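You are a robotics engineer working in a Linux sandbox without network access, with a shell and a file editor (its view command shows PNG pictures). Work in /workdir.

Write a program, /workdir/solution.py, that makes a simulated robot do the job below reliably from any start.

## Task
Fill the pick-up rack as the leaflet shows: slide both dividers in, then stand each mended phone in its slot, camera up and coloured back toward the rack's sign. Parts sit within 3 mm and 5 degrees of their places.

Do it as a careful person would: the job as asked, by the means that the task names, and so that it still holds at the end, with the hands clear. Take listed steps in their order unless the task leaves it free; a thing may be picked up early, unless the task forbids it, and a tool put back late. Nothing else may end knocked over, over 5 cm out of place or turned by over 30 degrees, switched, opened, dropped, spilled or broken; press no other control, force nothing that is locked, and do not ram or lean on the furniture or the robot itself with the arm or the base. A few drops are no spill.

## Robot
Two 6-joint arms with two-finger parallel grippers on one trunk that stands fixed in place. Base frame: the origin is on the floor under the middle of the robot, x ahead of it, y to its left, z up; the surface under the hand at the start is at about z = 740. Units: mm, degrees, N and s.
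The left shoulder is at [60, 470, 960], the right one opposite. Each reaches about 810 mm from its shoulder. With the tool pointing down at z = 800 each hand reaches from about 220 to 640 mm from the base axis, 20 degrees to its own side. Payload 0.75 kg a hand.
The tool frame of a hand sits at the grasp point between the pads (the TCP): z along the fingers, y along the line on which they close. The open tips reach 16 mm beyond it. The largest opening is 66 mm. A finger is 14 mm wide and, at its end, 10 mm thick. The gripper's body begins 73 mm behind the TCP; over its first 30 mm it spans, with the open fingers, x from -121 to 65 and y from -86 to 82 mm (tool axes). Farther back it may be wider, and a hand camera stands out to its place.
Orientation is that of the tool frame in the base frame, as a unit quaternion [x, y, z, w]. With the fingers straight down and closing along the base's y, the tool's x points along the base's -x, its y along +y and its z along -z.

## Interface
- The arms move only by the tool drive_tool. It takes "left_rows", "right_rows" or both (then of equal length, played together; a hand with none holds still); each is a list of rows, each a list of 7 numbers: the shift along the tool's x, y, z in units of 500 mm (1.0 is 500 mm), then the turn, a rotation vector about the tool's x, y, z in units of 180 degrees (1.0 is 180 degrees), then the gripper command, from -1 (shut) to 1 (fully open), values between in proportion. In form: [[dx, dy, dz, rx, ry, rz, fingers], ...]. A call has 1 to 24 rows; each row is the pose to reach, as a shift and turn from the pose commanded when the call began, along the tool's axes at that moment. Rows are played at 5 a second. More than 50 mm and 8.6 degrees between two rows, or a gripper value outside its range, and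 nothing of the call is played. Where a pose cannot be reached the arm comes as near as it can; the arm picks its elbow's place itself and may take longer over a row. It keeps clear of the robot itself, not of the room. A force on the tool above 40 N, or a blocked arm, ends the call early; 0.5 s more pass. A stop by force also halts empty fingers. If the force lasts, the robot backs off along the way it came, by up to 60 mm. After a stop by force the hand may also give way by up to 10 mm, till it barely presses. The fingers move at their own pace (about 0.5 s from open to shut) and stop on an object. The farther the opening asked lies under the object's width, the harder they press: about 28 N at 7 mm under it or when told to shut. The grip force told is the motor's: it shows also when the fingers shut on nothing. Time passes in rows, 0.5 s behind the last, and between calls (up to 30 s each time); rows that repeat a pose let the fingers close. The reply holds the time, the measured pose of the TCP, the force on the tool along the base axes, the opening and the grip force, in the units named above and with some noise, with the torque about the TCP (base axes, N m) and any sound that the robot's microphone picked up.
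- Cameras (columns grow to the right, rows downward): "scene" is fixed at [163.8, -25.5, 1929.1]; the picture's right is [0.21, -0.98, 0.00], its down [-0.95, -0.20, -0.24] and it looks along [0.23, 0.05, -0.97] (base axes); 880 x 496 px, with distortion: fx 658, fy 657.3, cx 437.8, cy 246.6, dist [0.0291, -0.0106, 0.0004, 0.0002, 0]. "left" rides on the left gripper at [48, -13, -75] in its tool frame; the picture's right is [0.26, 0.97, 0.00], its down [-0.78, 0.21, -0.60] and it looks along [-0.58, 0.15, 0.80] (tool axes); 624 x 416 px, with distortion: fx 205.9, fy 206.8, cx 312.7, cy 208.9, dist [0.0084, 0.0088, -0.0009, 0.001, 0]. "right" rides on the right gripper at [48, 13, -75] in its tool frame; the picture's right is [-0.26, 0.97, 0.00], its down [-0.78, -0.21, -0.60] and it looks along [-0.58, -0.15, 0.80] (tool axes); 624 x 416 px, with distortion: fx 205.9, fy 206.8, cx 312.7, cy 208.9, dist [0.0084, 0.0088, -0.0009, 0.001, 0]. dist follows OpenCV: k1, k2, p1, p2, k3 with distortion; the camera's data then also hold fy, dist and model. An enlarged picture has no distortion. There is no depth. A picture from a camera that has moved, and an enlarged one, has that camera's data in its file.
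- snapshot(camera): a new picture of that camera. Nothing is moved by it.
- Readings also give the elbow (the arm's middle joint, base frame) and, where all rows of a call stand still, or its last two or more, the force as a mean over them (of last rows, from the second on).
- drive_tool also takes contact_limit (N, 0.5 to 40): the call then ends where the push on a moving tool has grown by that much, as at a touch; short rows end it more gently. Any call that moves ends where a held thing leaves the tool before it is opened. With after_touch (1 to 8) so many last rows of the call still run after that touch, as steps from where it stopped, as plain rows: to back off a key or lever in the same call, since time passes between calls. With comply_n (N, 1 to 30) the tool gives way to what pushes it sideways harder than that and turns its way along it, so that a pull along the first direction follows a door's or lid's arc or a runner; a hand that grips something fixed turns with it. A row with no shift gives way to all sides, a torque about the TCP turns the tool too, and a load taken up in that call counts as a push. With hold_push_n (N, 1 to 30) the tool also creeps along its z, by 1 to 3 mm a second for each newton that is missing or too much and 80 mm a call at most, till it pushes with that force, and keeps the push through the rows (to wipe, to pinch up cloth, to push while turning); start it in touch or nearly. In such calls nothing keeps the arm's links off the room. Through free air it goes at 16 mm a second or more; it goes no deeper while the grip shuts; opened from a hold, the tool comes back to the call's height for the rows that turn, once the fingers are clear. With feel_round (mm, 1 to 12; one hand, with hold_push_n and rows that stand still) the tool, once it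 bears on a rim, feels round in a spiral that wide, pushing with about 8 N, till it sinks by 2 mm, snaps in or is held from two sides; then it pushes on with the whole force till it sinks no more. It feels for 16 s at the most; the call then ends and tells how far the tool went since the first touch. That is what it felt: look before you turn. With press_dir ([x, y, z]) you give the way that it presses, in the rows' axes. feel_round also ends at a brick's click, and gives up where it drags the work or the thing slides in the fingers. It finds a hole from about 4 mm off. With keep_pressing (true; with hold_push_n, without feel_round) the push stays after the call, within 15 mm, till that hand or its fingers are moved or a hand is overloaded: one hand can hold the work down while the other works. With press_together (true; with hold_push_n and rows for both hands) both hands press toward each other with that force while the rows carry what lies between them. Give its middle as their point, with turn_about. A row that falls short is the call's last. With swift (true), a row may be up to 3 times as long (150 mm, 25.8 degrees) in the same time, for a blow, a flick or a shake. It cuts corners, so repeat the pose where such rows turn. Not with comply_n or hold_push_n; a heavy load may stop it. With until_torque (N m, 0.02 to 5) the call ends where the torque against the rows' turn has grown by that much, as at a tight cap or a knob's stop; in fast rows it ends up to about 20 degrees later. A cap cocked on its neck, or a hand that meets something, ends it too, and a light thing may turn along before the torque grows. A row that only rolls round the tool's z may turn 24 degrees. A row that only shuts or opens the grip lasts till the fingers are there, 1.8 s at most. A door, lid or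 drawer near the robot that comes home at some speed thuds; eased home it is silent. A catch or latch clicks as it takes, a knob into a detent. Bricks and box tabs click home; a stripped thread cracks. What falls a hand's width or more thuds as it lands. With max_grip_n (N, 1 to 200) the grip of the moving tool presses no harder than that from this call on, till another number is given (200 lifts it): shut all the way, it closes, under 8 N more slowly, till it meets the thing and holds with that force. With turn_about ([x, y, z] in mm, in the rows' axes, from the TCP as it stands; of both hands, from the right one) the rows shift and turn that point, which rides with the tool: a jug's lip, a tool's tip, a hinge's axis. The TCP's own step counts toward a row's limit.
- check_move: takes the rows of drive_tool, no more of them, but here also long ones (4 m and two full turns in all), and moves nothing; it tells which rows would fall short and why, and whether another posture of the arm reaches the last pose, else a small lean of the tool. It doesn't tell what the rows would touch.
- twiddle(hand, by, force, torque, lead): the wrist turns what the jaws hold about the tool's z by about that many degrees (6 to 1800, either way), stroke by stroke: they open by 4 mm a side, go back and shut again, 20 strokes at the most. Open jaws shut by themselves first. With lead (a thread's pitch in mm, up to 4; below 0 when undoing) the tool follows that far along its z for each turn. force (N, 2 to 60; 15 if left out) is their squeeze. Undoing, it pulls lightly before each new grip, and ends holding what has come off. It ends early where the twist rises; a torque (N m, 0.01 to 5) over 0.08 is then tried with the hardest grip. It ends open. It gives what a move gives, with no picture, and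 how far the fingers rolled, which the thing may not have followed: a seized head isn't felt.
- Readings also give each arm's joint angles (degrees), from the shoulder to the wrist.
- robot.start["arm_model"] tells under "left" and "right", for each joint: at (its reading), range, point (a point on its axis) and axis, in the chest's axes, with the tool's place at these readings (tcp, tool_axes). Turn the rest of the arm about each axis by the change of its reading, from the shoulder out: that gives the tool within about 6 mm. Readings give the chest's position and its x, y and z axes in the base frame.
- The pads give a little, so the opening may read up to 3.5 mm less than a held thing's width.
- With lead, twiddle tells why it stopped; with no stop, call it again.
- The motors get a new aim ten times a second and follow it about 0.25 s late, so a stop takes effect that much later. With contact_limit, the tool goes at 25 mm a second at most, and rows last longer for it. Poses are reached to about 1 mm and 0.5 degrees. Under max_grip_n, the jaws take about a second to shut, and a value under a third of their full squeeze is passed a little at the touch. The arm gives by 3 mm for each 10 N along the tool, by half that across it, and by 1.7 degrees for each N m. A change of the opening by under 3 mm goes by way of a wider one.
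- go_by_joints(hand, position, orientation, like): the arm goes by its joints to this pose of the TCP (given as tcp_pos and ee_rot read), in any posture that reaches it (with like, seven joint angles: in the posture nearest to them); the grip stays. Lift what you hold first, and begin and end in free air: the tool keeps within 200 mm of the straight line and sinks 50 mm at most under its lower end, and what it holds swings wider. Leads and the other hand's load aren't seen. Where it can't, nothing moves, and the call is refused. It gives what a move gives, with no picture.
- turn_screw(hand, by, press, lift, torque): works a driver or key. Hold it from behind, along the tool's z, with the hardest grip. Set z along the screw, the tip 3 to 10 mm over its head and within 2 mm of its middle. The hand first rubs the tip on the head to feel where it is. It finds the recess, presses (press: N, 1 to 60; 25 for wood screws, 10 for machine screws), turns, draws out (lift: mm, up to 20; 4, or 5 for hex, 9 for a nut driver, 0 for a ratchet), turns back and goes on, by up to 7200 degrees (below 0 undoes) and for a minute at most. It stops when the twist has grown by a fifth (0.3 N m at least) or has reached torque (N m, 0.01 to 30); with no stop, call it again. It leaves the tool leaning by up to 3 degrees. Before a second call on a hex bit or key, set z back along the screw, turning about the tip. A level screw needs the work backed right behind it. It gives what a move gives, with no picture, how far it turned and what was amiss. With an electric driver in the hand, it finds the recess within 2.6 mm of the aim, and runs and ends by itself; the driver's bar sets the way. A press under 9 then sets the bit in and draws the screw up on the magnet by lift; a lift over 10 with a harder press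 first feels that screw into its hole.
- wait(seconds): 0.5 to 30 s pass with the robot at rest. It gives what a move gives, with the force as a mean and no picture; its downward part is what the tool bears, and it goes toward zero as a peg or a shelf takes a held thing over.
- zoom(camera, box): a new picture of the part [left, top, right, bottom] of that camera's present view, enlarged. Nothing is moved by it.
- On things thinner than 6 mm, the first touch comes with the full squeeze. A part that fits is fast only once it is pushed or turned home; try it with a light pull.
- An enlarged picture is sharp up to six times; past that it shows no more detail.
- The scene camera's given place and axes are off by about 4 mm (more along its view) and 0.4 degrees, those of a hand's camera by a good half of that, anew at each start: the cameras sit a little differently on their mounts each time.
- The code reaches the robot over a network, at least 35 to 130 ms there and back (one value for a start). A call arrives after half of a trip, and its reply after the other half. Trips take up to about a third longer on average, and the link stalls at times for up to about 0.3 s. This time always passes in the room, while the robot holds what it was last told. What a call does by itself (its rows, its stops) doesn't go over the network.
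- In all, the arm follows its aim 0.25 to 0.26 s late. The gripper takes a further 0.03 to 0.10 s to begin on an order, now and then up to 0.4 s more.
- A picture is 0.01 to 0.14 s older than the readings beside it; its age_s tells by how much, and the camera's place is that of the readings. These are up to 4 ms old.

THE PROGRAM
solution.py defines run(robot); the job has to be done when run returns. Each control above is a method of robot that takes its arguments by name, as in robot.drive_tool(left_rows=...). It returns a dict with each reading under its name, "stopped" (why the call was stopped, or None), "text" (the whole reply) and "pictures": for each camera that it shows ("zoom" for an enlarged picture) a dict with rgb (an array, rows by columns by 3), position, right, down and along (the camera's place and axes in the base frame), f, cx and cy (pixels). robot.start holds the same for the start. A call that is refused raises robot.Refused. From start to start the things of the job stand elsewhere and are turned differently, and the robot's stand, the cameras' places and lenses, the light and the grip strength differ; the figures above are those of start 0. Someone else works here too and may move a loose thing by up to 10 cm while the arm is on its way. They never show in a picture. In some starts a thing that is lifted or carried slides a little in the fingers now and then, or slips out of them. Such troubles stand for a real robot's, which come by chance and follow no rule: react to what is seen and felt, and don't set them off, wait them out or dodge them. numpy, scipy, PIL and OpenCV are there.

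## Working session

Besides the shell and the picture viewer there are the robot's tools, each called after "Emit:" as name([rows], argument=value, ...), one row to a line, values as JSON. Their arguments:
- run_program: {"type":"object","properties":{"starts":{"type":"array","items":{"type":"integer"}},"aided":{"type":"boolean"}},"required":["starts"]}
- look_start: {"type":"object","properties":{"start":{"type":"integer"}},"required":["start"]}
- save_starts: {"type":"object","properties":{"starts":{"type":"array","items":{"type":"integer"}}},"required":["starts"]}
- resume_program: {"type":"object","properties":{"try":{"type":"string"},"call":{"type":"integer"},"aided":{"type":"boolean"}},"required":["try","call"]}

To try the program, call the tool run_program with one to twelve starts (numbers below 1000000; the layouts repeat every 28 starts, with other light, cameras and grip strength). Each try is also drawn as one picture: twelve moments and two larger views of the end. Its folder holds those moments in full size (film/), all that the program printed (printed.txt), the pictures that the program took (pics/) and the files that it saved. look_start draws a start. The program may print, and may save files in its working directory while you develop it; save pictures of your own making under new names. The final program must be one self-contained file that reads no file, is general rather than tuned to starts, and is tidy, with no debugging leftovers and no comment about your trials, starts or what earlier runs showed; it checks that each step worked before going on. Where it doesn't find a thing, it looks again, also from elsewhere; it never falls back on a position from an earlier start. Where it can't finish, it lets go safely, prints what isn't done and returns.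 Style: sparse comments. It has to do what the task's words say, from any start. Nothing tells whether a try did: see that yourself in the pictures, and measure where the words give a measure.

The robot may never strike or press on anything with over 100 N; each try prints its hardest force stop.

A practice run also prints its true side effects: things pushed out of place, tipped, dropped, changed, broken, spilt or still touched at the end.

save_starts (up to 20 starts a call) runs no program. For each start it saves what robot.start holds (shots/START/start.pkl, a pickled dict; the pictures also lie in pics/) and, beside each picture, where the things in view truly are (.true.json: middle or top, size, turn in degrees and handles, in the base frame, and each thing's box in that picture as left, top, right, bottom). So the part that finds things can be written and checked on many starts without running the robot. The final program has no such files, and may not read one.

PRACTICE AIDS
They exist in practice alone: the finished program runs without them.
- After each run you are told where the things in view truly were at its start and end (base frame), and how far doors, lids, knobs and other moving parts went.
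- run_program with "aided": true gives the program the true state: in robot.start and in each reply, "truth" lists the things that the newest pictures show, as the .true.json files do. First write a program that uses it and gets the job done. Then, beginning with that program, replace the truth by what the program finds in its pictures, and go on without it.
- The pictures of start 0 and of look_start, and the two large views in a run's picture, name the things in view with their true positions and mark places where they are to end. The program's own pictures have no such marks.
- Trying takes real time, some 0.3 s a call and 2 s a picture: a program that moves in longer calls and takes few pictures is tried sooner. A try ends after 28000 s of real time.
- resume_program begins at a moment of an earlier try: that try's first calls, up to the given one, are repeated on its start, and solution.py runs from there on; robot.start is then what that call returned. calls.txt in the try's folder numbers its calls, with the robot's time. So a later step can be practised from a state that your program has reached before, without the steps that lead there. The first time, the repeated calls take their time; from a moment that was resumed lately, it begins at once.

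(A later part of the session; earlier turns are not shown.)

```bash
cd /workdir/dev; sed -n 401,800p p9_job.py
```

```text
        for cost, arm, grasp, q in sorted(options, key=lambda option: option[0]):
            if cost >= best[0]:
                break
            gap = arm_gap(world, arm, q, grasp.opening).min()
            if gap < 0.5 and arm_gap(world, arm, q, grasp.opening, spare=0).min() < (-3 if keep else -6):
                continue
            cost += max(8 - gap, 0) / 1.5 + 3 * max(2 - gap, 0)
            if not divider and cost < best[0]:
                rest = to_go[arm.side] - (to_go[arm.side] + TAKE_COSTS).min()
                cost += (meeting_costs(grasp, cost + rest + TAKE_COSTS < best[0]) + rest).min()
            if cost < best[0]:
                best = cost, arm, grasp
        if best[0] == np.inf and (divider or to_go["left"].min() == np.inf):
            raise Trouble(f"no way to take the {thing.name} to its place")
        return best[1:]

    def go_beside(self, thing):
        """Takes the right hand's camera to where it sees the side of a divider."""
        others = [apply(inv(thing.pose), t.pose[:3, 3]) for t in self.bench.resting(thing) if t.solid is DIVIDER]
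        sides = [-np.sign(p[0]) for p in others if np.linalg.norm(p) < 70] or [1, -1]

        def wanted(q, C):
            across = unit(apply(inv(thing.pose), C[:, :3, 3]))[:, 0]
            return 20 * np.clip(0.6 - np.max([side * across for side in sides], 0), 0, 1)

        self.go_to_view(self.right, thing.points().mean(0), 240, wanted)

    def go_in_front(self, aside):
        """Takes the right hand's camera to where it sees the phones' backs, with the rack across the picture."""
        middle = self.rack.pose @ shift(z=95)

        def wanted(q, C):
            C = inv(middle) @ C
            return 12 * np.linalg.norm(unit(C[:, :3, 3]) - [aside, -0.5, 0.85], axis=1) + 6 * abs(C[:, 0, 1])

        self.go_to_view(self.right, middle[:3, 3], 255, wanted)

    def view_divider(self, thing):
        """Tells its high end from its low end."""
        self.go_beside(thing)
        view = self.bench.zoom("right", thing.points(), 30)
        fit = max((self.bench.fit(thing, view, thing.pose @ pose(rz(flip)), np.diag(STANDING)) for flip in (0, 180)),
                  key=lambda fit: fit.quality)
        if fit.quality < 0.45:
            raise Trouble(f"the {thing.name} is not where it was")
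        self.bench.note(thing, view, fit)

    def sight(self, arm, thing):
        view, fit = self.look(arm, thing)
        if thing.solid is PHONE:
            thing.weigh_ends(camera_end(view, fit.M))

    def pick(self, thing):
        if thing.solid is DIVIDER:
            self.view_divider(thing)
        else:
            self.bench.survey_ground(self.bench.overview())
        keep = None
        for _ in range(4):
            arm, grasp = self.choose_grasp(thing, keep)
            if thing.solid is PHONE and (arm is None or len(thing.misses) > 3):
                return self.drag(thing)
            T = thing.pose @ grasp.G @ shift(z=-STANDOFF)
            distance, angle = apart(arm.tool(), T)
            if keep and distance < 25 and angle < 15:
                break
            self.park(self.other(arm))
            arm.opening = grasp.opening
            if thing.misses and not keep and thing.solid is PHONE:
                self.go_to_view(arm, thing.pose[:3, 3], 190, lambda q, C: 8 * C[:, 2, 2])
            else:
                self.go(arm, T)
            thing.misses.append(thing.pose @ grasp.G)
            self.sight(arm, thing)
            thing.misses.pop()
            keep = arm, arm.joints(thing.pose @ grasp.G)
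        else:
            raise Trouble(f"no steady view of the {thing.name}")
        thing.home = thing.pose if thing.home is None else thing.home
        self.close_on(arm, thing, grasp, lambda: self.look(arm, thing, 0.5))
        self.rig.line(arm, shift(z=45) @ arm.tool(), 0.4, free=False)
        self.inspect_load(arm)

    def hand_over(self, giver):
        taker, thing = self.other(giver), giver.load
        self.park(taker)
        for _ in range(3):
            to_go = costs_to_go(self.final_costs(thing, FINALS))[giver.side]
            cost = meeting_costs(giver.grasp, np.isfinite(to_go)) + to_go
            plans = ((TAKES[k], self.meeting(giver, taker, TAKES[k])) for k in np.argsort(cost)[:8] if cost[k] < np.inf)
            grasp, P = next((plan for plan in plans if plan[1] is not None), (None, None))
            if grasp is None:
                raise Trouble(f"no way to pass the {thing.name} on")
            planned = giver.grasp.G
            self.go(giver, P @ planned)
            self.inspect_load(giver)
            if apart(planned, giver.grasp.G)[0] < 8:
                break
        thing.expect(giver.load_pose(), np.array([4, 4, 4, 2, 2, 2.0]))
        taker.opening = grasp.opening
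        self.go(taker, thing.pose @ grasp.G @ shift(z=-STANDOFF))
        self.look(taker, thing, 0.45)
        self.close_on(taker, thing, grasp, lambda: self.look(taker, thing, 0.45))
        self.let_go(giver, giver.grasp.opening, STANDOFF)
        self.inspect_load(taker)

    def over(self, thing, offset, lean=0.0):
        """The tool's pose that holds the load so far off its seat, in the rack's axes, leaning toward the sign."""
        return self.rack.pose @ shift(*offset) @ thing.place @ pose(rx(lean)) @ self.right.grasp.G

    def foot_error(self, thing, T):
        """How far the ends of the load's foot are from where this pose of the tool would have them."""
        foot = np.array([[0, -52, 0], [0, 52, 0]] if thing.solid is DIVIDER else [[-22, -62.5, 0], [22, -62.5, 0]])
        foot = apply(inv(self.right.grasp.G), foot)
        return (apply(self.right.tool(), foot) - apply(T, foot)) @ self.rack.pose[:3, :3]

    def hover(self, thing, T, tolerance, free):
        self.rig.settle(self.right, T, lambda: abs(self.foot_error(thing, T) / tolerance).max(), shift(z=11) @ T,
                        0.3, free)

    def lower(self, thing, T, patience):
        """One step down; False if the load bears on something. Long steps against a rim would tip the rack."""
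        self.rig.line(self.right, T, 0.25, free=False)
        short = self.foot_error(thing, T)[:, 2].mean() - patience
        return short < (2.5 if self.right.upward_force > max(self.right.drags) + 3 else 7.5)

    def insert(self, thing):
        arm, rim, divider = self.right, entry(thing), thing.solid is DIVIDER
        self.park(self.left)
        self.go(arm, self.over(thing, (0, 0, rim + 25)))
        for attempt, (across, along) in enumerate(((0, 0), (0, 1.5), (1.5, 1), (-1.5, 2), (0, 3))):
            self.inspect_load(arm)
            self.look(arm, self.rack, 0.4)
            if self.final_costs(thing, [arm.grasp], -4)[0] == np.inf:
                arm.grasp = arm.grasp._replace(final=False)
                return
            if divider:
                # It clears the back wall, then rides down it, leaning so that its toe clears the front wall.
                lean = 2.5 + along
                steps = [self.over(thing, (across, -3 - along, rim + z), lean) for z in (6, -10, -18)]
                steps += [self.over(thing, (0, 2 + along, z), lean) for z in (52, 33, 26, 18)]
                steps.append(self.over(thing, (0, 0, 6), 1))
            else:
                steps = [self.over(thing, (0, across, z)) for z in (rim + 8, rim - 8, rim - 16)]
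                steps.append(self.over(thing, (0, 0, 6)))
            self.hover(thing, steps[0], [0.9, 2.2, 3.5] if divider else [3, 1.2, 3.5], True)
            if all(self.lower(thing, step, attempt / 2) for step in steps[1:]):
                return self.seat(thing)
            self.rig.line(arm, shift(z=17) @ steps[0], 0.3, free=False)
        arm.grasp = arm.grasp._replace(final=not divider)
        raise Trouble(f"the {thing.name} does not go in")

    def seat(self, thing, by_sight=True):
        """Sets the load down in the middle of its slot, lets go and measures how it stands."""
        arm, phone = self.right, thing.solid is PHONE

        def error():
            return self.foot_error(thing, self.over(thing, (0, 0, 0))).mean(0)

        for attempt in range(4 if phone else 1):
            if phone:
                if by_sight:
                    self.inspect_load(arm, free=False)
                    self.look(arm, self.rack, 0.36)
                    if (abs(error()[:2]) > [14, 7]).any():
                        raise Trouble(f"the {thing.name} seems to be beside its slot")
                if attempt and abs(error() / [0.9, 1.3, 4]).max() < 1 + 0.3 * attempt:
                    break
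                self.hover(thing, self.over(thing, (0, 0, 5)), [0.9, 1.5, 4], False)
            self.rig.line(arm, self.over(thing, (0, 0, -2.5)), 0.2, free=False)
        if error()[2] > 8:
            raise Trouble(f"the {thing.name} does not go home")
        thing.seat = inv(self.rack.pose) @ arm.load_pose()
        thing.expect(arm.load_pose())
        self.let_go(arm, self.release_opening(thing, arm.grasp), 45)
        self.review(thing)

    def release_opening(self, thing, grasp):
        world, T = self.bench.world(but=[thing], floor=TABLE), thing.pose @ grasp.G
        openings = np.minimum(grasp.width + np.array([10, 14, 18]), OPEN)
        return max(o for o in openings if o == openings[0] or hand_gap(world, T, o, 0) > 4)

    def check(self, thing, view):
        """Measures how a thing stands, in a picture in which the rack has just been measured."""
        home = self.rack.pose @ thing.place
        if thing.solid is DIVIDER:
            fit = self.bench.fit(thing, view, home, np.diag([0.6, 1.2, 2, 0.6, 0.8, 0.4]))
        else:
            # A phone either stands upright or has tipped over against one wall of its slot.
            foot = home @ shift(np.clip((thing.seat - thing.place)[0, 3], -10, 10), -62.5)
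            fit, *tipped = (self.bench.fit(thing, view, foot @ pose(rx(lean), (0, 0, -0.3 * lean)) @ shift(y=62.5),
                                           spread((shift(y=-62.5), [3.5, 0.3, 1.2, 0.2 + abs(lean) / 5, 0.6, 0.2])))
                            for lean in (0, 5, -5))
            fit = max([fit] + [f for f in tipped if f.quality > fit.quality + 0.08], key=lambda f: f.quality)
        if fit.quality > 0.55:
            thing.expect(view.T @ fit.M)
            thing.seat, thing.checked = inv(self.rack.pose) @ thing.pose, True
        return fit.quality > 0.55

    def rack_views(self, thing):
        """Pictures in which the rack has been measured, the best for this thing first."""
        if thing.solid is PHONE:
            for arm in self.arms:
                self.park(arm)
            view = self.bench.survey_rack()
            if view:
                yield view
        for aside in 0, 0.35, -0.35:
            if thing.solid is DIVIDER:
                self.go_beside(thing)
            else:
                self.go_in_front(aside)
            yield self.look(self.right, self.rack, 0.45)[0]

    def review(self, thing):
        """Measures how a thing stands in the rack, and from above also the phones that a hand may have brushed."""
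        thing.checked = False
        for view in self.rack_views(thing):
            for other in self.bench.riders(self.rack):
                if other is thing or other.solid is PHONE and view.camera == "scene":
                    self.check(other, view)
            if thing.checked:
                return
        thing.pose = thing.seat = None
        raise Trouble(f"the {thing.name} does not stand in its slot")

    def straighten(self, thing):
        """Takes hold of a thing in its slot, shifts it by what it was seen to be off and sets it down again."""
        arm, grasps = self.right, DIVIDER_GRASPS if thing.solid is DIVIDER else TAKES[len(RELAYS):]
        cost = self.final_costs(thing, grasps) + [grasp.cost for grasp in grasps]
        if cost.min() == np.inf:
            raise Trouble(f"no room to take the {thing.name} again")
        grasp = grasps[np.argmin(cost + duration(arm.joints(thing.pose @ np.array([g.G for g in grasps])), arm.q) / 4)]
        grasp = grasp._replace(opening=self.release_opening(thing, grasp))
        self.park(self.left)
        arm.opening = grasp.opening
        self.go(arm, thing.pose @ grasp.G @ shift(z=-50))
        self.close_on(arm, thing, grasp, lambda: self.look(arm, thing, 0.45))
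        self.rig.line(arm, shift(z=5) @ arm.tool(), 0.25, free=False)
        self.seat(thing, by_sight=False)

    def place(self, thing):
        """Does whatever is left to do, from wherever the thing is."""
        again, phone = 0, thing.solid is PHONE
        for _ in range(16):
            holder = self.bench.holder(thing)
            if holder and (holder.askew > 1 or not phone and not holder.grasp.final):
                self.put_back(holder)
                self.recover()
            elif holder and phone and thing.end < 1:
                self.show(holder)
            elif holder is self.right and holder.grasp.final:
                self.insert(thing)
            elif holder:
                self.hand_over(holder)
            elif thing.pose is None:
                self.search(thing)
            elif thing.seat is None:
                self.pick(thing)
            elif not thing.checked:
                self.review(thing)
            elif thing.in_place(2.2 + 0.2 * again if phone else 3, 3.5):
                return
            else:
                again += 1
                self.straighten(thing)
        raise Trouble(f"the {thing.name} does not come to its place")

    def search(self, thing):
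        """Looks for a thing on the table, also face down, then in its own slot, then with the hands' cameras."""
        def found(camera):
            top = self.bench.overview(camera)
            return self.bench.find(thing, top) or thing.solid is PHONE and self.bench.find(thing, top, face_down=True)

        for arm in self.arms:
            self.park(arm)
        if found("scene"):
            return
        if thing.home is not None and not thing.sought:
            thing.seat, thing.pose, thing.sought = thing.place, self.rack.pose @ thing.place, True
            return self.review(thing)
        for arm, side in (self.right, -1), (self.left, 1):
            for x, y in () if arm.load else ((480, 120), (480, 400)):
                self.go_to_view(arm, np.array([x, side * y, TABLE]), 330, lambda q, C: 10 * C[:, 2, 2])
                if found(arm.side):
                    return
        raise Trouble(f"the {thing.name} is not to be seen")

    def back_off(self):
        """Draws a load straight out of the rack, and empty fingers straight back from what they are near."""
        for arm in sorted(self.arms, key=lambda arm: arm.load is not None):
            try:
                if arm.load:
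                    rise = self.over(arm.load, (0, 0, entry(arm.load) + 25))[:3, 3] - arm.tool()[:3, 3]
                    if arm is self.right and np.linalg.norm(rise[:2]) < 80 and rise[2] > 5:
                        self.rig.line(arm, shift(z=rise[2]) @ arm.tool(), 0.3, free=False)
                elif arm_gap(self.bench.world([self.other(arm)]), arm, arm.q, arm.width) < 15:
                    self.let_go(arm, min(max(arm.opening, arm.width + 10, 18), OPEN), 50)
            except Trouble as trouble:
                print(f"Backing off another way: {trouble}.")
            self.park(arm)

    def recover(self):
        self.back_off()
        self.bench.survey()

    def persist(self, step, *things):
        for attempt in range(6):
            try:
                if attempt:
                    self.recover()
                return step(*things)
            except Trouble as trouble:
                if attempt == 5:
                    raise
                print(f"Trying again: {trouble}.")

    def calibrate_on_best(self, arm):
        bright = [t for t in self.bench.resting() if t.solid is PHONE and t.colour != "black"]
        if arm is self.right and self.rack.pose is not None:
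            self.calibrate(arm, self.rack, 300)
        elif bright:
            handy = [400, SHOULDER[arm.side][1] / 2]
            self.calibrate(arm, min(bright, key=lambda t: np.linalg.norm(t.pose[:2, 3] - handy)), 210)
        else:
            raise Trouble("no phone is to be seen")

    def prepare(self):
        for arm in self.right, self.left:
            self.rig.anchor(arm)
            self.park(arm, TABLE + 120)
        self.bench.survey()

    def steps(self):
        """The leaflet's steps; within each, what stands farthest comes first."""
        def reach(thing):
            return np.linalg.norm((self.rack.pose @ thing.place)[:2, 3] - SHOULDER["right"][:2])

        return [sorted(step, key=reach, reverse=True) for step in [self.bench.dividers] + self.bench.rows]

    def work(self):
        self.persist(self.prepare)
        for arm in self.right, self.left:
            self.persist(self.calibrate_on_best, arm)
        self.persist(self.bench.survey)
        if self.rack.pose is None:
            self.persist(self.search, self.rack)
        for number in 2 * [0, 1, 2, 3]:
            self.attempt(self.draw_rack_near)
            for thing in 3 * self.steps()[number]:
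                if not thing.in_place(2.7, 4.5):
                    self.attempt(self.place, thing)
            if not all(divider.checked for divider in self.bench.dividers):
                raise Trouble("the dividers are not in")

    def attempt(self, step, *things):
        try:
            self.persist(step, *things)
        except Trouble as trouble:
            print(f"Leaving it for now: {trouble}.")
            self.leave()

    def leave(self):
        """Empties the hands and takes them clear."""
        try:
            self.persist(self.empty_hands)
        except Trouble as trouble:
            print(f"The hands are not clear: {trouble}.")

    def empty_hands(self):
        self.back_off()
        for arm in self.arms:
            if arm.load:
                self.put_back(arm)
                self.recover()


def run(robot):
    job = Job(robot)
    try:
        job.work()
    except Trouble as trouble:
        print(f"Giving up: {trouble}.")
    job.leave()
    undone = [thing.name for thing in job.bench.dividers + job.bench.phones if not thing.in_place()]
    print("Not in place: " + ", ".join(undone) + "." if undone else "The rack is filled.")
```

```bash
cd /workdir/dev; cat p4_vision.py
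```

```text
# ---------------------------------------------------------------- fitting solids to pictures

DRAWS, SCATTER = np.random.default_rng(0).normal(size=(2500, 6)), np.random.default_rng(0).random((1500, 2))


def tone(rgb):
    """Two colour differences and the brightness, all logarithmic."""
    r, g, b = np.moveaxis(np.log(np.asarray(rgb, np.float32) + 12), -1, 0)
    return np.stack([(r - g) * 0.707, (r + g - 2 * b) * 0.408, (r + g + b) / 3], -1)


def unlike(tones, reference, shade=0.45):
    """How far tones lie from a reference tone. On strong colours hue counts most and shade least."""
    strength = np.hypot(*reference[:2])
    light = (tones[..., 2] - reference[2]) / (0.35 + 0.9 * strength)
    light = np.maximum(light, -shade * light)
    if strength < 0.13:
        return np.sqrt((((tones - reference)[..., :2] / 0.1) ** 2).sum(-1) + light ** 2)
    a, b = reference[:2] / strength
    along = np.maximum(tones[..., 0] * a + tones[..., 1] * b, 0)
    hue = (tones[..., 1] * a - tones[..., 0] * b) / (0.045 + 0.16 * along)
    return np.sqrt(hue ** 2 + (np.log((along + 0.06) / (strength + 0.06)) / 0.5) ** 2 + light ** 2)


class View:
    """A picture without distortion. Poses called M are in the camera's frame."""

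    def __init__(self, picture, gain=np.float32(1)):
        self.f, self.c = picture["f"], np.array([picture["cx"], picture["cy"]])
        U, _, V = np.linalg.svd(np.c_[picture["right"], picture["down"], picture["along"]])
        self.told = self.T = pose(U @ V, picture["position"])
        self.image = np.minimum(picture["rgb"].astype(np.float32) * gain, 255 * gain.min())
        self.size = np.array(self.image.shape[1::-1])
        self.blockers, self.camera, self.q = [], None, None

    def project(self, points):
        return self.pixels(apply(inv(self.T), points))

    def pixels(self, P):
        return self.c + self.f * P[..., :2] / np.maximum(P[..., 2:], 1e-3)

    def rays(self, u):
        return np.concatenate([(u - self.c) / self.f, np.ones(u.shape[:-1] + (1,))], -1)

    def inside(self, u, margin):
        return ((u >= margin) & (u <= self.size - 1 - margin)).all(-1)

    def sample(self, u, image=None):
        u = u.astype(np.float32)
        return cv2.remap(self.image if image is None else image, u[..., 0], u[..., 1], cv2.INTER_LINEAR,
                         borderMode=cv2.BORDER_REPLICATE)

    def hidden(self, P):
        out = np.zeros(P.shape[:-1], bool)
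        for solid, M in self.blockers:
            out |= hit(solid, M, P)[0] < 1
        return out

    def edge_points(self, solid, M, spacing):
        """Visible points on edges: on the solid, in the picture, their normals there, and which are outline."""
        E = solid.edges
        facing = ((E[:, 2:4] * (inv(M)[:3, 3] - E[:, :1])).sum(-1) > 0) & ~mirrors(solid, M, E[:, 2:4])
        rim = facing.sum(1) == 1
        shown = rim | (facing.all(1) & ((E[:, 2] * E[:, 3]).sum(1) < 0.8))
        inner = np.where(rim[:, None], -np.where(facing[:, :1], E[:, 3], E[:, 2]), unit(E[:, 4] - E[:, 0]))[shown]
        E, rim = E[shown], rim[shown]
        length = np.linalg.norm(self.pixels(apply(M, E[:, 0])) - self.pixels(apply(M, E[:, 1])), axis=1)
        ends = np.r_[0, np.cumsum(np.clip(length / spacing, 1e-3, 80))]
        at = np.arange(0.5, ends[-1])
        i = np.searchsorted(ends, at) - 1
        X = E[i, 0] + ((at - ends[i]) / np.diff(ends)[i])[:, None] * (E[i, 1] - E[i, 0])
        P = apply(M, X)
        u = self.pixels(P)
        keep = (P[:, 2] > 20) & self.inside(u, 4) & ~self.hidden(P)
        if len(solid.pieces) > 1:
            keep &= hit(solid, M, P)[0] > 1 - 0.6 / np.linalg.norm(P, axis=1)
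        along = unit(self.pixels(apply(M, X + 0.1 * unit(E[i, 1] - E[i, 0]))) - u)
        n = np.c_[-along[:, 1], along[:, 0]]
        inward = self.pixels(apply(M, X + 0.1 * inner[i])) - u
        n[(n * inward).sum(1) > 0] *= -1
        return X[keep], u[keep], n[keep], rim[i][keep]

    def profiles(self, u, n, offsets, blur):
        image = cv2.GaussianBlur(self.image, (0, 0), blur)
        line = u[:, None] + offsets[..., None] * n[:, None]
        side = np.c_[n[:, 1], -n[:, 0]][:, None]
        return sum(self.sample(line + k * side, image) for k in (-2, 0, 2)) / 3

    def slopes(self, M, X, n):
        """Pixels that edge points move along their normals, for each mm and degree of the solid."""
        P = apply(M, X)
        z = P[:, 2:]
        g = self.f * np.c_[n / z, -(n * P[:, :2]).sum(1, keepdims=True) / z ** 2] @ M[:3, :3]
        return np.c_[g, np.radians(np.cross(X, g))]

    def colour_of(self, solid, M):
        """Taken from the faces that are seen most squarely, since gloss pales the others."""
        corners = np.clip(self.pixels(apply(M, solid.points)), 0, self.size - 1)
        u = corners.min(0) + np.ptp(corners, axis=0) * SCATTER
        depth, square, _ = facing(solid, M, self.rays(u))
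        u, depth, square = u[square > 0], depth[square > 0], square[square > 0]
        shown = ~self.hidden(self.rays(u) * depth[:, None])
        if shown.sum() < 5:
            return np.zeros(3)
        return np.median(self.sample(u[None, shown & (square >= min(0.5, np.sort(square[shown])[-5] * 0.8))])[0], 0)


def mirrors(solid, M, normals):
    """A phone's screen seen at a slant shows only its surroundings."""
    return (normals[..., 2] < -0.99) & (solid is PHONE and not shows_screen(M))


def shows_screen(M):
    return unit(inv(M)[:3, 3])[2] < -0.6


def hit(solid, M, rays):
    back = inv(M)
    depth, face = solid.cast(back[:3, 3], rays.reshape(-1, 3) @ back[:3, :3].T)
    return depth.reshape(rays.shape[:-1]), face.reshape(rays.shape[:-1])


def facing(solid, M, rays):
    """Where rays meet a solid, the cosine of their slant (0 on a phone's screen, -1 for a miss) and the normals."""
    depth, face = hit(solid, M, rays)
    normal = solid.planes[face, :3] @ M[:3, :3].T
    square = -(normal * unit(rays)).sum(-1) * ((solid.planes[face, 2] > -0.99) | (solid is not PHONE))
    return depth, np.where(face < 0, -1, square), normal


class Edges:
    """Points on a solid's edges, with a score for each offset at which the edge might truly lie."""

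    def __init__(self, view, X, u, n, rim, scores, step):
        self.view, self.X, self.u, self.n, self.rim, self.scores = view, X, u, n, rim, scores
        self.step, self.reach = step * np.ones((len(X), 1)), scores.shape[1] // 2

    def search(self, M, root):
        """The best pose out of many drawn from the spread root."""
        J = self.view.slopes(M, self.X, self.n) @ root / self.step
        rows = np.arange(len(J))
        centre, spread = np.zeros(6), np.eye(6) * 1.2
        for _ in range(6):
            blur = np.clip(0.15 * np.sqrt(((J @ spread) ** 2).sum(1).mean()), 0.7, 3)
            scores = np.pad(gaussian_filter1d(self.scores.clip(0) ** 2, blur, axis=1) * blur, ((0, 0), (1, 1)))
            trial = centre + DRAWS @ spread.T
            at = np.clip(np.rint(trial @ J.T).astype(int) + self.reach + 1, 0, scores.shape[1] - 1)
            best = trial[np.argsort(0.001 * (trial ** 2).sum(1) - scores[rows, at].mean(1))[:40]]
            centre, spread = best[:10].mean(0), np.linalg.cholesky(np.cov(best.T) * 1.5 + 1e-4 * np.eye(6))
        return M @ twist(root @ best[0])

    def settle(self, M, guess, root, wide):
        """Least squares on the pose and on how much blur swells the outline."""
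        a, b, c = self.scores[:, :-2], self.scores[:, 1:-1], self.scores[:, 2:]
        weight = np.where((b > a) & (b >= c) & (b > 0.25), b, 0) ** 3
        place = np.arange(1 - self.reach, self.reach) + np.clip((a - c) / np.minimum(a - 2 * b + c, -1e-6), -1, 1) / 2
        prior, swell = block_diag(inv(root @ root.T), 2.0), 0.0
        for sigma in np.geomspace(wide, 0.8, 8):
            now = ((self.view.pixels(apply(M, self.X)) - self.u) * self.n).sum(1) + swell * self.rim
            error = place * self.step - now[:, None]
            w = weight * np.exp(-0.5 * (error / (sigma * self.step)) ** 2)
            total = w.sum(1)
            self.found = total / (total + 0.05)
            J = np.c_[self.view.slopes(M, self.X, self.n), self.rim]
            trust = self.found / (2 * self.step[:, 0]) ** 2
            H = J.T @ (J * trust[:, None])
            pull = J.T @ (trust * (w * error).sum(1) / (total + 1e-9)) - prior @ np.r_[untwist(inv(guess) @ M), swell]
            step = np.linalg.solve(H + prior, pull)
            M, swell = M @ twist(step[:6]), swell + step[6]
        self.information = H[:6, :6] - np.outer(H[6, :6], H[6, :6]) / (H + prior)[6, 6]
        return M

    def result(self, M):
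        weights = 1 / self.step[:, 0]
        return Fit(M, np.average(self.found, weights=weights), self.information, weights.sum())


def outline_edges(view, solid, M, colour, step, reach):
    X, u, n, rim = view.edge_points(solid, M, 6)
    if rim.sum() < 12:
        return None
    beside = view.rays(u[:, None] + np.array([-2.5, 2.5])[:, None] * step * n[:, None])
    _, square, normal = facing(solid, M, beside)
    keep = rim | ((square >= 0).all(1) & (len(solid.pieces) == 1))
    X, u, n, rim, square = X[keep], u[keep], n[keep], rim[keep], np.where(rim, square[:, 0], square.min(1))[keep]
    more_lit = np.diff(normal[keep] @ view.T[2, :3])
    steps = np.maximum(step, 0.4 * view.f / apply(M, X)[:, 2:])
    real = view.profiles(u, n, np.arange(-reach - 3, reach + 4) * steps, 0.6 * step)
    far = unlike(tone(real), tone(colour))
    within, beyond = (far[:, :-6] + far[:, 1:-5]) / 2, (far[:, 5:-1] + far[:, 6:]) / 2
    against_light = np.clip(-2 * more_lit * np.sign((real[:, 4:-2] - real[:, 2:-4]).sum(2)), 0, 1)
    fitting = np.where(rim[:, None],
                       0.7 + 0.7 * (beyond - within) / (beyond + within + 0.3) - 0.15 * np.clip(within - 1.5, 0, 3),
                       0.9 - 0.25 * np.clip(np.maximum(within, beyond) - 1.5, 0, 3))
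    if solid is PHONE:
        fitting += (0.8 - fitting) * np.clip(2.25 - 5 * abs(square[:, None]), 0, 1)
    fitting -= 0.35 * against_light * ~rim[:, None]
    change = np.linalg.norm(real[:, 4:-2] - real[:, 2:-4], axis=2)
    level = real[:, 3:-3].mean(2).min(1, keepdims=True) * 0.05 + 4
    peak = change / maximum_filter1d(change + 1e-3, 5, axis=1)
    scores = peak * change / (change + level) * gaussian_filter1d(fitting.clip(0.2, 1), 1.0, axis=1)
    return Edges(view, X, u, n, rim, scores, steps)


def face_shades(solid):
    normal, offset = solid.planes[:, :3], -solid.planes[:, 3]
    outer = ((abs(normal[:, 0]) > 0.99) & (offset > 128)) | ((abs(normal[:, 1]) > 0.99) & (offset > 57))
    _, first, kind = np.unique(np.c_[np.round(normal * 2.4) + 0.0, outer], axis=0, return_index=True,
                               return_inverse=True)
    up = normal[first, 2]
    return kind.ravel(), np.where(up > 0.85, 1, np.where(up > 0.2, 0.88, np.where(outer[first], 0.66, 0.48)))


RACK_KIND, RACK_SHADE = face_shades(RACK)


def rack_edges(view, M, step, reach, learn):
    """The rack's edges lie close together, so whole rendered profiles are matched."""
    X, u, n, _ = view.edge_points(RACK, M, 7)
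    half, none = 4, len(RACK_SHADE)
    rays = view.rays(u[:, None] + np.arange(-3 * half - 1, 3 * half + 2)[:, None] / 3 * step * n[:, None])
    depth, face = hit(RACK, M, rays)
    keep = ~view.hidden(rays[:, ::13] * np.minimum(depth[:, ::13, None], 2000)).any(1)
    if keep.sum() < 20:
        return None
    X, u, n, face = X[keep], u[keep], n[keep], face[keep]
    kind = np.where(face < 0, none, RACK_KIND[face])
    real = view.profiles(u, n, np.arange(-half - reach, half + reach + 1) * step, 0.55 * step)
    middle, coarse = real[:, reach:reach + 2 * half + 1], kind[:, 1::3]
    colours = np.r_[RACK_SHADE, 0][:, None] ** [1, 1, 1.6] * np.percentile(middle[coarse < none], 80, axis=0)
    for k in range(none * learn):
        pure = (kind[:, :-2:3] == k) & (coarse == k) & (kind[:, 2::3] == k)
        if pure.sum() > 15:
            colours[k] = np.median(middle[pure], 0)
    light = (middle.sum(2) * (coarse < none)).sum(1) / (colours[coarse].sum((1, 2)) + 1)
    model = colours[kind] * (light.clip(0.3, 1.3)[:, None, None] if learn else 1)
    behind = np.where(coarse[:, :1] == none, real[:, 0], real[:, -1])
    model = np.where((kind == none)[..., None], behind[:, None], model)
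    model = np.diff(gaussian_filter1d(model, 2.4, axis=1, mode="nearest")[:, 1::3], axis=1)
    model *= np.hanning(2 * half + 4)[2:-2, None] ** 0.5
    windows = np.lib.stride_tricks.sliding_window_view(np.diff(real, axis=1), 2 * half, axis=1)
    size = np.sqrt((model ** 2).sum((1, 2)))[:, None]
    scores = np.einsum("nsck,nkc->ns", windows, model) / (size + 3)
    scores /= np.sqrt((windows ** 2).sum((2, 3)) + (0.6 * size) ** 2 + 16)
    keep = size[:, 0] > 7
    if keep.sum() < 20:
        return None
    return Edges(view, X[keep], u[keep], n[keep], np.zeros(keep.sum()), scores[keep], step)


Fit = namedtuple("Fit", "M quality information points", defaults=[0.0, np.zeros((6, 6)), 0])


def spread(*parts):
    """Root of the sum of spreads, each given as (frame within the solid's frame, six deviations or a root)."""
    total = np.zeros((6, 6))
    for T, deviations in parts:
        R = T[:3, :3]
        A = np.block([[R, np.radians(np.cross(T[:3, 3], R.T).T)], [np.zeros((3, 3)), R]])
        A = A @ (np.diag(deviations) if np.ndim(deviations) == 1 else deviations)
        total += A @ A.T
    return np.linalg.cholesky(total)


def fit_outline(view, solid, guess, root, colour):
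    X, _, n, _ = view.edge_points(solid, guess, 12)
    span = 2.8 * np.sqrt(((view.slopes(guess, X, n) @ root) ** 2).sum(1).max(initial=0))
    first = np.clip(span / 25, 1.5, 3)
    M = guess
    for step, reach in (first, int(np.clip(span / first, 6, 35))), (1.5, 7), (1, 5), (1, 3):
        edges = outline_edges(view, solid, M, colour, step, reach)
        if edges is None:
            return Fit(guess)
        if M is guess:
            M = edges.settle(edges.search(M, root), guess, root, 1.5)
        else:
            M = edges.settle(M, guess, root, reach / 2)
        colour = view.colour_of(solid, M) if solid is PHONE else colour
    return edges.result(M)


def turn_onto_rack(view, M, widest, rolls):
    """Turns the camera so that the rack's edges meet those in the picture best."""
    _, u, n, _ = view.edge_points(RACK, M, 9)
    if len(u) < 20:
        return M
    face = hit(RACK, M, view.rays(u[:, None] + np.array([-4, 4])[:, None] * n[:, None]))[1]
    contrast = np.diff(np.where(face < 0, 0.3, RACK_SHADE[RACK_KIND[face]]))[:, 0]
    grey = np.log(cv2.GaussianBlur(view.image[..., 0], (0, 0), 2.5) + 20)
    slope = np.dstack([cv2.Sobel(grey, cv2.CV_32F, 1, 0), cv2.Sobel(grey, cv2.CV_32F, 0, 1)]) / 8
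    slope /= np.linalg.norm(slope, axis=2, keepdims=True) + 0.015
    rays = view.rays(u)
    axis = unit(rays.mean(0))
    across = unit(np.cross([0, 1, 0], axis))
    axes = np.array([across, np.cross(axis, across)])
    steps = np.arange(-widest, widest, max(np.degrees(3 / view.f), widest / 30))
    grid = np.stack(np.meshgrid(steps, steps), -1).reshape(-1, 2)
    best = -np.inf, np.eye(3)
    for roll in np.arange(-int(rolls / 1.5), int(rolls / 1.5) + 1) * 1.5:
        P = rays @ rot(axis * roll).T
        moves = np.array([view.pixels(P @ rot(a).T) - view.pixels(P @ rot(-a).T) for a in axes]) / 2
        U = view.pixels(P).astype(np.float32) + np.tensordot(grid, moves, 1).astype(np.float32)
        score = (np.einsum("gnk,nk->gn", view.sample(U, slope), n.astype(np.float32)) * view.inside(U, 0)) @ contrast
        if score.max() > best[0]:
            best = score.max(), rot(grid[score.argmax()] @ axes) @ rot(axis * roll)
    return pose(best[1]) @ M


def fit_rack(view, guess, root):
    widest = min(np.degrees(2.5 * np.linalg.norm(root[:3]) / np.linalg.norm(guess[:3, 3])), 9)
    M = guess
    if widest > 2.5 or view.camera == "scene":
        M = turn_onto_rack(view, guess, widest, max(widest, 2 * np.linalg.norm(root[5])))
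    for step, reach in (2.5, 6), (1.6, 5), (1, 5), (1, 3):
        edges = rack_edges(view, M, step, reach, step < 2)
        if edges is None:
            return Fit(guess)
        M = edges.settle(M, guess, root, reach * 0.6)
    return edges.result(M)
```

```bash
cd /workdir/dev; cat p6_control.py; cat dbg.py
```

```text
# ---------------------------------------------------------------- moving and looking


class Trouble(Exception):
    """A step did not work."""


class Arm:
    """Joint angles q are as read; poses are true ones, as far as the calibration knows."""

    def __init__(self, side, start):
        self.side, self.errors = side, np.zeros(9)
        self.take(start)
        self.mount = self.lens = inv(forward(side, self.q)) @ View(start["pictures"][side]).told
        self.aim, self.opening = self.q.copy(), OPEN
        self.load = self.grasp = self.seized = None
        self.drags, self.askew = [6.0], 0
        self.lag = np.c_[[0, 1.55, 0.3, 0, 0, 0], [0.19, 1.15, 0.46, 0.2, 0.24, 0.22], [0, 1.1, 0, 0.35, 0.27, 0]]
        self.doubt = np.array([np.diag([0.1, 0.02, 0.05])] * 6)

    def take(self, reply):
        self.told_angles = list(reply[self.side + "_joint angles"])
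        self.q = np.delete(self.told_angles, 2) * MIRROR[self.side]
        self.width, self.upward_force = reply[self.side + "_gripper_width"], reply[self.side + "_wrist_force"][2]

    def stretched(self):
        """With the elbow nearly straight, the joints' friction alone can read as a force that stops a move."""
        return self.q[2] < 56

    def holds(self, grasp):
        return abs(self.width - grasp.width + 0.8) < min(4.5, 0.45 * grasp.width)

    def tool(self, q=None, errors=None):
        errors = self.errors if errors is None else errors
        T = forward(self.side, (self.q if q is None else q) + errors[..., :6])
        T[..., :3, 3] += errors[..., 6:]
        return T

    def joints(self, T):
        return inverse(self.side, shift(*-self.errors[6:]) @ T) - self.errors[:6]

    def load_pose(self):
        return self.tool() @ inv(self.grasp.G)

    def bones(self, q):
        elbow, wrist, T = links(self.side, q + self.errors[:6])
        chain = np.stack([(SHOULDER[self.side] + elbow) / 2, elbow, wrist, T[..., :3, 3] - 140 * T[..., :3, 2]], -2)
        return chain + self.errors[6:]

    def aims(self, path):
        """Commands that lead each joint by what its friction and sag will hold it back."""
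        at, aim, way, out = self.q.copy(), self.aim.copy(), np.zeros(6), []
        for q in path:
            moves = abs(q - at) > 0.09
            way = np.where(moves, np.sign(q - at), way)
            aim = np.where(moves, q - (self.lag * lag_terms(q, way)).sum(1), aim)
            at = np.where(moves, q, at)
            out.append(aim)
        return np.array(out), way

    def at_ease(self, share):
        """A command that holds the arm where it is, without pushing against friction or what it touches."""
        neutral = self.q - (self.lag * lag_terms(self.q, np.zeros(6))).sum(1)
        return neutral + np.clip(self.aim - neutral, -share * self.lag[:, 1], share * self.lag[:, 1])

    def learn_lag(self, before, way):
        for j, terms in enumerate(lag_terms(self.q, way)):
            self.doubt[j] += np.diag([0.001, 0.0002, 0.0001]) * (1 + min(abs(self.q - before).max(), 30) / 3)
            surprise = np.clip(self.q[j] - self.aim[j] - terms @ self.lag[j], -1.2, 1.2)
            if way[j] and (abs(self.q[j] - before[j]) > 0.15 or surprise * way[j] < 0):
                gain = self.doubt[j] @ terms / (terms @ self.doubt[j] @ terms + 0.06)
                self.lag[j] += gain * surprise
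                self.lag[j, 1] = np.clip(self.lag[j, 1], 0, 2.5)
                self.doubt[j] -= np.outer(gain, terms @ self.doubt[j])


def lag_terms(q, way):
    """For each joint an offset, friction against its way, and sag under the weight that it bears."""
    angles = np.radians([q[1] + BEND, q[1] + q[2], q[3], q[4]])
    (upper, fore, roll, bend), cosines = np.sin(angles), np.cos(angles)
    weight = np.array([0, upper + 0.85 * fore - 1.4, 0, -fore * roll * bend,
                       fore * cosines[2] * cosines[3] + cosines[1] * bend, 0])
    return np.c_[np.ones(6), -way * (1 + weight * [0, 0.5, 0, 0, 0, 0]), weight]


def row_lengths(side, path):
    """How many rows at full speed each leg of a path of joint angles takes."""
    T = forward(side, path)
    cosine = (np.einsum("nij,nij->n", T[1:, :3, :3], T[:-1, :3, :3]) - 1) / 2
    return np.max([np.linalg.norm(np.diff(T[:, :3, 3], axis=0), axis=1) / 47,
                   np.degrees(np.arccos(cosine.clip(-1, 1))) / 8.2, abs(np.diff(path, axis=0)).max(1) / 12], 0)


def split_legs(path, extra):
    return np.vstack([path[:1]] + [np.linspace(a, b, int(n) + 2)[1:] for a, b, n in zip(path, path[1:], extra)])


def subdivide(path, step):
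    return split_legs(path, abs(np.diff(path, axis=0)).max(1) / step)


class Calibration:
    """Joint zeros, base shifts and the scene camera's mount, fitted to each arm's sightings of one thing."""

    PARTS = {"left": np.arange(9), "right": np.arange(9, 18), "scene": np.arange(18, 24)}
    PRIOR = np.array(([1, 0.5, 0.5, 3, 2, 3, 3, 3, 3] * 2) + [4, 4, 6, 0.4, 0.4, 0.4]) ** -2.0

    def __init__(self, arms):
        self.arms, self.values, self.marks = arms, np.zeros(24), {}
        self.covariance = np.diag(1 / self.PRIOR)

    def camera(self, view, values=None):
        values = self.values[None, self.PARTS[view.camera]] if values is None else values
        if view.camera == "scene":
            return view.told @ np.array([twist(v) for v in values])
        return self.arms[view.camera].tool(view.q, values) @ self.arms[view.camera].lens

    def slopes(self, view, before, after):
        """The twist of before @ camera @ after, and how it changes with the camera's values."""
        part = self.PARTS[view.camera]
        trials = self.values[part] + np.vstack([0 * part, 0.01 * np.eye(len(part))])
        r = untwist(before @ self.camera(view, trials) @ after)
        return r[0], (r[1:] - r[0]).T / 0.01

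    def doubt(self, view):
        """Root of the spread of a camera's pose, in its own frame."""
        J, part = self.slopes(view, inv(view.T), np.eye(4))[1], self.PARTS[view.camera]
        rest = [0.1, 0.01] if view.camera == "scene" else [1.0, 0.4]
        return np.linalg.cholesky(J @ self.covariance[np.ix_(part, part)] @ J.T + np.diag(np.repeat(rest, 3) ** 2))

    def begin(self, arm, thing, view, fit):
        self.values[self.PARTS[arm.side]] = 0
        self.marks[arm.side] = SimpleNamespace(pose=view.T @ fit.M, level=thing.solid is RACK, sightings=[])
        self.add(arm, view, fit)

    def add(self, arm, view, fit):
        mark, far = self.marks[arm.side], view.camera == "scene"
        own = [0.2] * 3 + [0.05] * 3 if mark.level else [0.3] * 3 + ([4, 4, 0.3] if far else [0.7, 1.2, 0.2])
        ray = pose(rot(np.degrees(np.cross([0, 0, 1], unit(fit.M[:3, 3])))))
        seen = [0.5, 0.5, 6 if mark.level else 15, 0.03, 0.03, 0.03] if far else [0.8] * 3 + [0.2] * 3
        root = spread((inv(fit.M) @ ray, seen), (np.eye(4), own))
        mark.sightings.append((view, fit.M, inv(root @ root.T + 4 * inv(fit.information + 1e-3 * np.eye(6)))))
        self.solve()
        view.T = self.camera(view)[0]

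    def solve(self):
        marks = list(self.marks.values())
        for tolerance in 1e4, 300, 40, 20, 20:
            H = np.diag(np.r_[self.PRIOR, np.zeros(6 * len(marks))])
            pull = np.r_[-self.PRIOR * self.values, np.zeros(6 * len(marks))]
            for k, mark in enumerate(marks):
                own = np.arange(24 + 6 * k, 30 + 6 * k)
                if mark.level:
                    H[own[2:5], own[2:5]] += 30
                    pull[own[2:5]] += 30 * untwist(inv(mark.pose) @ levelled(mark.pose))[2:5]
                for view, M, weight in mark.sightings:
                    r, J = self.slopes(view, inv(mark.pose), M)
                    J, index = np.c_[J, -np.eye(6)], np.r_[self.PARTS[view.camera], own]
                    weight = weight / (1 + r @ weight @ r / tolerance)
                    H[np.ix_(index, index)] += J.T @ weight @ J
                    pull[index] -= J.T @ weight @ r
            step = np.linalg.solve(H, pull)
            self.values += step[:24]
            for mark, d in zip(marks, step[24:].reshape(-1, 6)):
                mark.pose = mark.pose @ twist(d)
        self.covariance = inv(H)[:24, :24]
        for side, arm in self.arms.items():
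            arm.errors = self.values[self.PARTS[side]]


class Rig:
    """The robot's arms and cameras."""

    def __init__(self, robot):
        self.robot = robot
        self.arms = {side: Arm(side, robot.start) for side in SIDES}
        self.left, self.right = self.arms.values()
        self.calibration = Calibration(self.arms)
        self.cameras = {name: View(picture) for name, picture in robot.start["pictures"].items()}
        self.gain = np.float32(1)

    def send(self, arm, aims):
        """Plays commands as rows; True if they were stopped."""
        path = np.vstack([arm.aim, aims])
        aims = split_legs(path, row_lengths(arm.side, path) / 1.03)[1:]
        return any(self.play(arm, chunk) for chunk in np.array_split(aims, (len(aims) - 1) // 22 + 1))

    def play(self, arm, aims):
        base = inv(forward(arm.side, arm.aim))
        fingers = float(np.clip(2 * arm.opening / OPEN - 1, -1, 1))
        rows = [[*(untwist(base @ T) / ([500] * 3 + [180] * 3)).tolist(), fingers] for T in forward(arm.side, aims)]
        try:
            reply = self.robot.drive_tool(**{arm.side + "_rows": rows})
        except self.robot.Refused as refusal:
            raise Trouble(f"a move was refused: {refusal}")
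        for each in self.arms.values():
            each.take(reply)
        arm.aim = aims[-1].copy()
        if reply["stopped"]:
            self.anchor(arm)
        if arm.load and not arm.holds(arm.grasp):
            thing, arm.load = arm.load, None
            raise Trouble(f"the {thing.name} has left the {arm.side} hand")
        return reply["stopped"]

    def anchor(self, arm):
        """Rows count from the commanded pose, which is unknown at first and after a stop. This sets it anew."""
        arm.aim = arm.at_ease(0)
        T = forward(arm.side, arm.aim)
        try:
            arm.take(self.robot.go_by_joints(hand=arm.side, position=T[:3, 3].tolist(), like=arm.told_angles,
                                             orientation=Rotation.from_matrix(T[:3, :3]).as_quat().tolist()))
        except self.robot.Refused:
            arm.aim = arm.q.copy()

    def drive(self, arm, path, speed=1.0, free=True):
        """Follows joint angles, easing in and out; True if it was stopped."""
        before = arm.q.copy()
        fine = subdivide(np.vstack([arm.q, path]), 0.4)
        aims, way = arm.aims(fine[1:])
        done = np.cumsum(row_lengths(arm.side, fine))
        asked = np.cumsum(row_lengths(arm.side, np.vstack([arm.aim, aims])))
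        picks, i = [], -1
        while i < len(aims) - 1:
            at, led = (done[i], asked[i]) if picks else (0, 0)
            step = min(speed, 0.35 + 0.8 * at, 0.12 + 0.55 * (done[-1] - at))
            i = max(i + 1, min(np.searchsorted(done, at + step), np.searchsorted(asked, led + 1)) - 1)
            picks.append(i)
        stopped = self.send(arm, aims[picks])
        if free and not stopped:
            arm.learn_lag(before, way)
        return stopped

    def line(self, arm, T, speed=0.5, free=True):
        """A straight move; free says that nothing is touched on the way."""
        for attempt in range(5):
            start = arm.tool()
            count = int(max(np.divide(apart(start, T), (5, 2)))) + 1
            path = arm.joints(np.array([between(start, T, (k + 1) / count) for k in range(count)]))
            if (path < LOWEST - [5, 5, 10, 5, 9, 5]).any() or (path > HIGHEST + [5, 4, 8, 5, 4, 5]).any() or \
                    abs(np.diff(path, axis=0, prepend=arm.q[None])).max() > 40:
                raise Trouble(f"the {arm.side} arm cannot get there in a straight line")
            if not self.drive(arm, path, speed, free):
                break
            if attempt == 4 or not arm.stretched():
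                raise Trouble(f"the {arm.side} hand has met something")
        if free and start[2, 3] - T[2, 3] > 8:
            arm.drags = arm.drags[-5:] + [arm.upward_force]

    def settle(self, arm, T, miss, run_up=None, speed=0.4, free=True, tries=6):
        """Goes to a pose till miss() is under 1. Friction is most alike if it comes from run_up each time."""
        for attempt in range(tries):
            if miss() < 1 + 0.12 * attempt:
                return True
            if run_up is not None and attempt in (2, 4):
                self.line(arm, run_up, speed, free)
            self.line(arm, T, speed, free)
        return miss() < 2

    def grip(self, arm, opening, ease=False):
        if opening != arm.opening:
            arm.opening = opening
            for _ in range(3):
                if not self.send(arm, np.array([arm.at_ease(0.3) if ease else arm.aim] * 2)):
                    break

    def zoom(self, camera, points, margin=12):
        """An enlarged picture of these points."""
        full, arm = self.cameras[camera], self.arms.get(camera)
        if arm:
            full.T = arm.tool() @ arm.mount
        u = np.clip(full.project(points), 0, full.size)
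        middle = (u.max(0) + u.min(0)) / 2
        half = np.maximum((u.max(0) - u.min(0)) / 2 + margin, full.size / 12)
        corners = np.r_[np.maximum(middle - half, 0), np.minimum(middle + half, full.size)]
        picture = self.robot.zoom(camera=camera, box=[int(c) for c in corners])["pictures"]["zoom"]
        view = View(picture, np.float32(1) if arm else self.gain)
        view.camera = camera
        if arm:
            view.q = arm.q
            view.blockers = [(fingers_solid(arm.width, 0.6), inv(arm.lens))]
        view.T = self.calibration.camera(view)[0]
        return view


# ================================================================ development only
import pickle, time, sys, traceback
np.set_printoptions(suppress=True, linewidth=200, precision=1)
DBG = SimpleNamespace(truth={}, log=[], n=0, calls=0, robot=None, t0=time.time(), last=None, save=True, job=None, rest={}, held=lambda: [a.load.colour + ' mended phone' for a in (DBG.job.arms if DBG.job else []) if a.load])
def _truth(thing, T=None):
    T = thing.pose if T is None else T
    if thing.solid is RACK: t = DBG.truth.get('pick-up rack'); z = 740
    elif thing.solid is PHONE: t = DBG.truth.get(thing.colour + ' mended phone'); z = t and t[0]['centre'][2]
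    else: t = DBG.truth.get('rack divider')
    if not t or T is None: return ''
    mid = apply(T, [0, 0, 48.5 if thing.solid is RACK else 52 if thing.solid is DIVIDER else 0])
    t = min(t, key=lambda a: np.linalg.norm(mid - a['centre']))
    return 'err %s yaw %.1f (tilt %.0f/%.0f)' % (mid - t['centre'], wrap(heading(T) - t['yaw']), np.degrees(np.arccos(min(1, abs(T[2, 2])))), t['tilt'])
class Spy:
    def __init__(s, r): s.r = r; s.start = r.start; s.Refused = r.Refused; s.take(r.start)
    def take(s, reply):
        new = {}
        for t in reply.get('truth') or []: new.setdefault(t['name'], []).append(t)
        for k, v in new.items():
            old = DBG.rest.setdefault(k, v)
            if k != 'rack divider' and 'mailer' not in k and k not in DBG.held() and np.linalg.norm(np.subtract(old[0]['centre'], v[0]['centre'])) + abs(wrap(old[0]['yaw'] - v[0]['yaw'])) * (v[0]['tilt'] < 45) > 3.5:
                print('  MOVED c%d' % DBG.calls, k, old[0]['centre'], old[0]['yaw'], '->', v[0]['centre'], v[0]['yaw'], 'tilt', v[0]['tilt']); DBG.rest[k] = v
            elif k in DBG.held(): DBG.rest[k] = v
        DBG.truth.update(new)
        if 'right_tcp_pos' in reply: DBG.last = reply
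        return reply
    def __getattr__(s, name):
        def call(**k):
            DBG.calls += 1
            r = s.take(getattr(s.r, name)(**k))
            if r.get('stopped'): print('  STOPPED', DBG.calls, r['stopped'])
            if name == 'drive_tool':
                DBG.log.append(dict(call=DBG.calls, args=k, reply={a: b for a, b in r.items() if a != 'pictures'}))
                if 'ound' in r['text'] or 'short' in r['text']: print('  TEXT', DBG.calls, [l for l in r['text'].split('\n') if 'ound' in l or 'short' in l])
            return r
        return call
def _draw(view, items, name):
    im = np.ascontiguousarray(np.clip(view.image[:, :, ::-1], 0, 255).astype(np.uint8))
    for solid, M, col in items:
        for p in view.edge_points(solid, M, 6)[1]: cv2.circle(im, tuple((p * 8).astype(int).tolist()), 7, col, -1, cv2.LINE_AA, 3)
    cv2.imwrite(name, im, [cv2.IMWRITE_JPEG_QUALITY, 88])
def _wrapfit(f, rack):
    def g(view, *a):
        fit = f(view, *a); solid, guess = (RACK, a[0]) if rack else a[:2]
        DBG.n += 1
        DBG.fit = 'f%03d' % DBG.n
        if DBG.save:
            _draw(view, [(solid, guess, (255, 0, 0)), (solid, fit.M, (0, 0, 255))], 'f%03d_c%03d.jpg' % (DBG.n, DBG.calls))
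        kind = 'R' if rack else 'P' if solid is PHONE else 'D' if solid is DIVIDER else solid.corners
        DBG.log.append(dict(call=DBG.calls, n=DBG.n, kind=kind, args=a if rack else a[1:], fit=tuple(fit), T=view.T, told=view.told, q=view.q, camera=view.camera,
                            gain=view.gain, f=view.f, c=view.c, blockers=[('R' if s is RACK else s.corners, M) for s, M in view.blockers]))
        return fit
    return g
fit_outline, fit_rack = _wrapfit(fit_outline, False), _wrapfit(fit_rack, True)
_vi = View.__init__
def _vinit(s, picture, gain=np.float32(1)): _vi(s, picture, gain); s.gain = gain
View.__init__ = _vinit
_fit = Bench.fit
def _bfit(s, thing, view, T, root):
    fit = _fit(s, thing, view, T, root)
    x = ' plain %.2f end %.2f' % (plainness(view, fit.M), camera_end(view, fit.M)) if thing.solid is PHONE and thing.seat is None and thing not in [a.load for a in s.rig.arms.values()] else ''
    col = '' if thing.solid is RACK else ' col %.1f' % unlike(tone(view.colour_of(thing.solid, fit.M)), tone(COLOURS[thing.colour]))
    print('  %s c%d %s %s q %.2f n %d%s%s d %s %s' % (DBG.fit, DBG.calls, view.camera, thing.name, fit.quality, fit.points, col, x, untwist(inv(T) @ view.T @ fit.M), _truth(thing, view.T @ fit.M)))
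    return fit
Bench.fit = _bfit
def _trace(cls, name, after=None):
    f = getattr(cls, name)
    def g(s, *a, **k):
        c = DBG.calls
        if not after: print(' >', name, c, 't', DBG.last['t'], *[getattr(x, 'name', getattr(x, 'side', '')) for x in a])
        r = f(s, *a, **k)
        if after: after(s, c, r, *a, **k)
        return r
    setattr(cls, name, g)
def _line(s, c, r, arm, T, *a, **k):
    print('    line c%d' % DBG.calls, arm.side, 'off', untwist(inv(T) @ arm.tool()), 'F', np.array(DBG.last[arm.side + '_wrist_force']), 'w', arm.width, *([] if not (arm.load and arm.grasp.final and DBG.job) else ['foot', DBG.job.foot_error(arm.load, DBG.job.over(arm.load, (0, 0, 0))).mean(0)]))
def _go(s, c, r, arm, T, *a, **k):
    print('    go c%d-%d' % (c, DBG.calls), arm.side, 'at', T[:3, 3], 'q', arm.q.round(), 'off', untwist(inv(T) @ arm.tool()), 'w', arm.width)
def _grip(s, c, r, arm, o, *a, **k): print('    grip c%d' % DBG.calls, arm.side, o, 'w', arm.width, DBG.last[arm.side + '_grip_force'])
_trace(Rig, 'line', _line); _trace(Rig, 'grip', _grip)
if 'Job' in globals():
    _trace(Job, 'go', _go)
    _ji = Job.__init__
    def _jinit(s, r): _ji(s, r); DBG.job = s
    Job.__init__ = _jinit
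    def _check(s, c, r, thing, view):
        x = ''
        T = DBG.truth.get('pick-up rack'); t = DBG.truth.get('rack divider' if thing.solid is DIVIDER else thing.colour + ' mended phone')
        if T and t:
            R = pose(rz(T[0]['yaw']), [*T[0]['centre'][:2], 740]); want = apply(thing.place, [0, 0, 52 * (thing.solid is DIVIDER)])
            t = min(t, key=lambda a: np.linalg.norm(apply(inv(R), a['centre']) - want)); x = 'TRUE %s tilt %s' % (apply(inv(R), t['centre']) - want, t['tilt'])
        mid = [0, 0, 52 * (thing.solid is DIVIDER)]
        print('  CHECK' if r else '  UNSEEN', thing.name, apply(thing.seat, mid) - apply(thing.place, mid), '%.1f mm %.1f deg' % thing.error(), x)
    _trace(Job, 'check', _check)
    def _co(s, c, r, arm, thing, grasp, look): print('  HOLD', arm.side, 'wide' if grasp.width > 20 else 'flat', 'final' if grasp.final else '', 'tip', apply(arm.grasp.G, [PAD_X, 0, TIP]), 'dir', arm.grasp.G[:3, 2] * 10, 'q', arm.q.round())
    _trace(Job, 'close_on', _co)
    for _n in 'drag draw_rack_near calibrate put_back pick hand_over insert seat straighten search recover review show'.split():
        if hasattr(Job, _n): _trace(Job, _n)
_run = run if 'run' in globals() else None
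def run(robot):
    out = sys.stdout; sys.stdout = open('dbg.txt', 'w', 1)
    try: (experiment if 'experiment' in globals() else _run)(Spy(robot))
    except Exception: traceback.print_exc(file=sys.stdout)
    finally:
        sys.stdout.close(); sys.stdout = out
        print(''.join([l for l in open('dbg.txt') if not l.startswith(' ')][-14:]), end='')
        print('calls', DBG.calls, 'real', round(time.time() - DBG.t0), 'sim', DBG.last['t'])
        pickle.dump(DBG.log, open('log.pkl', 'wb'))
```

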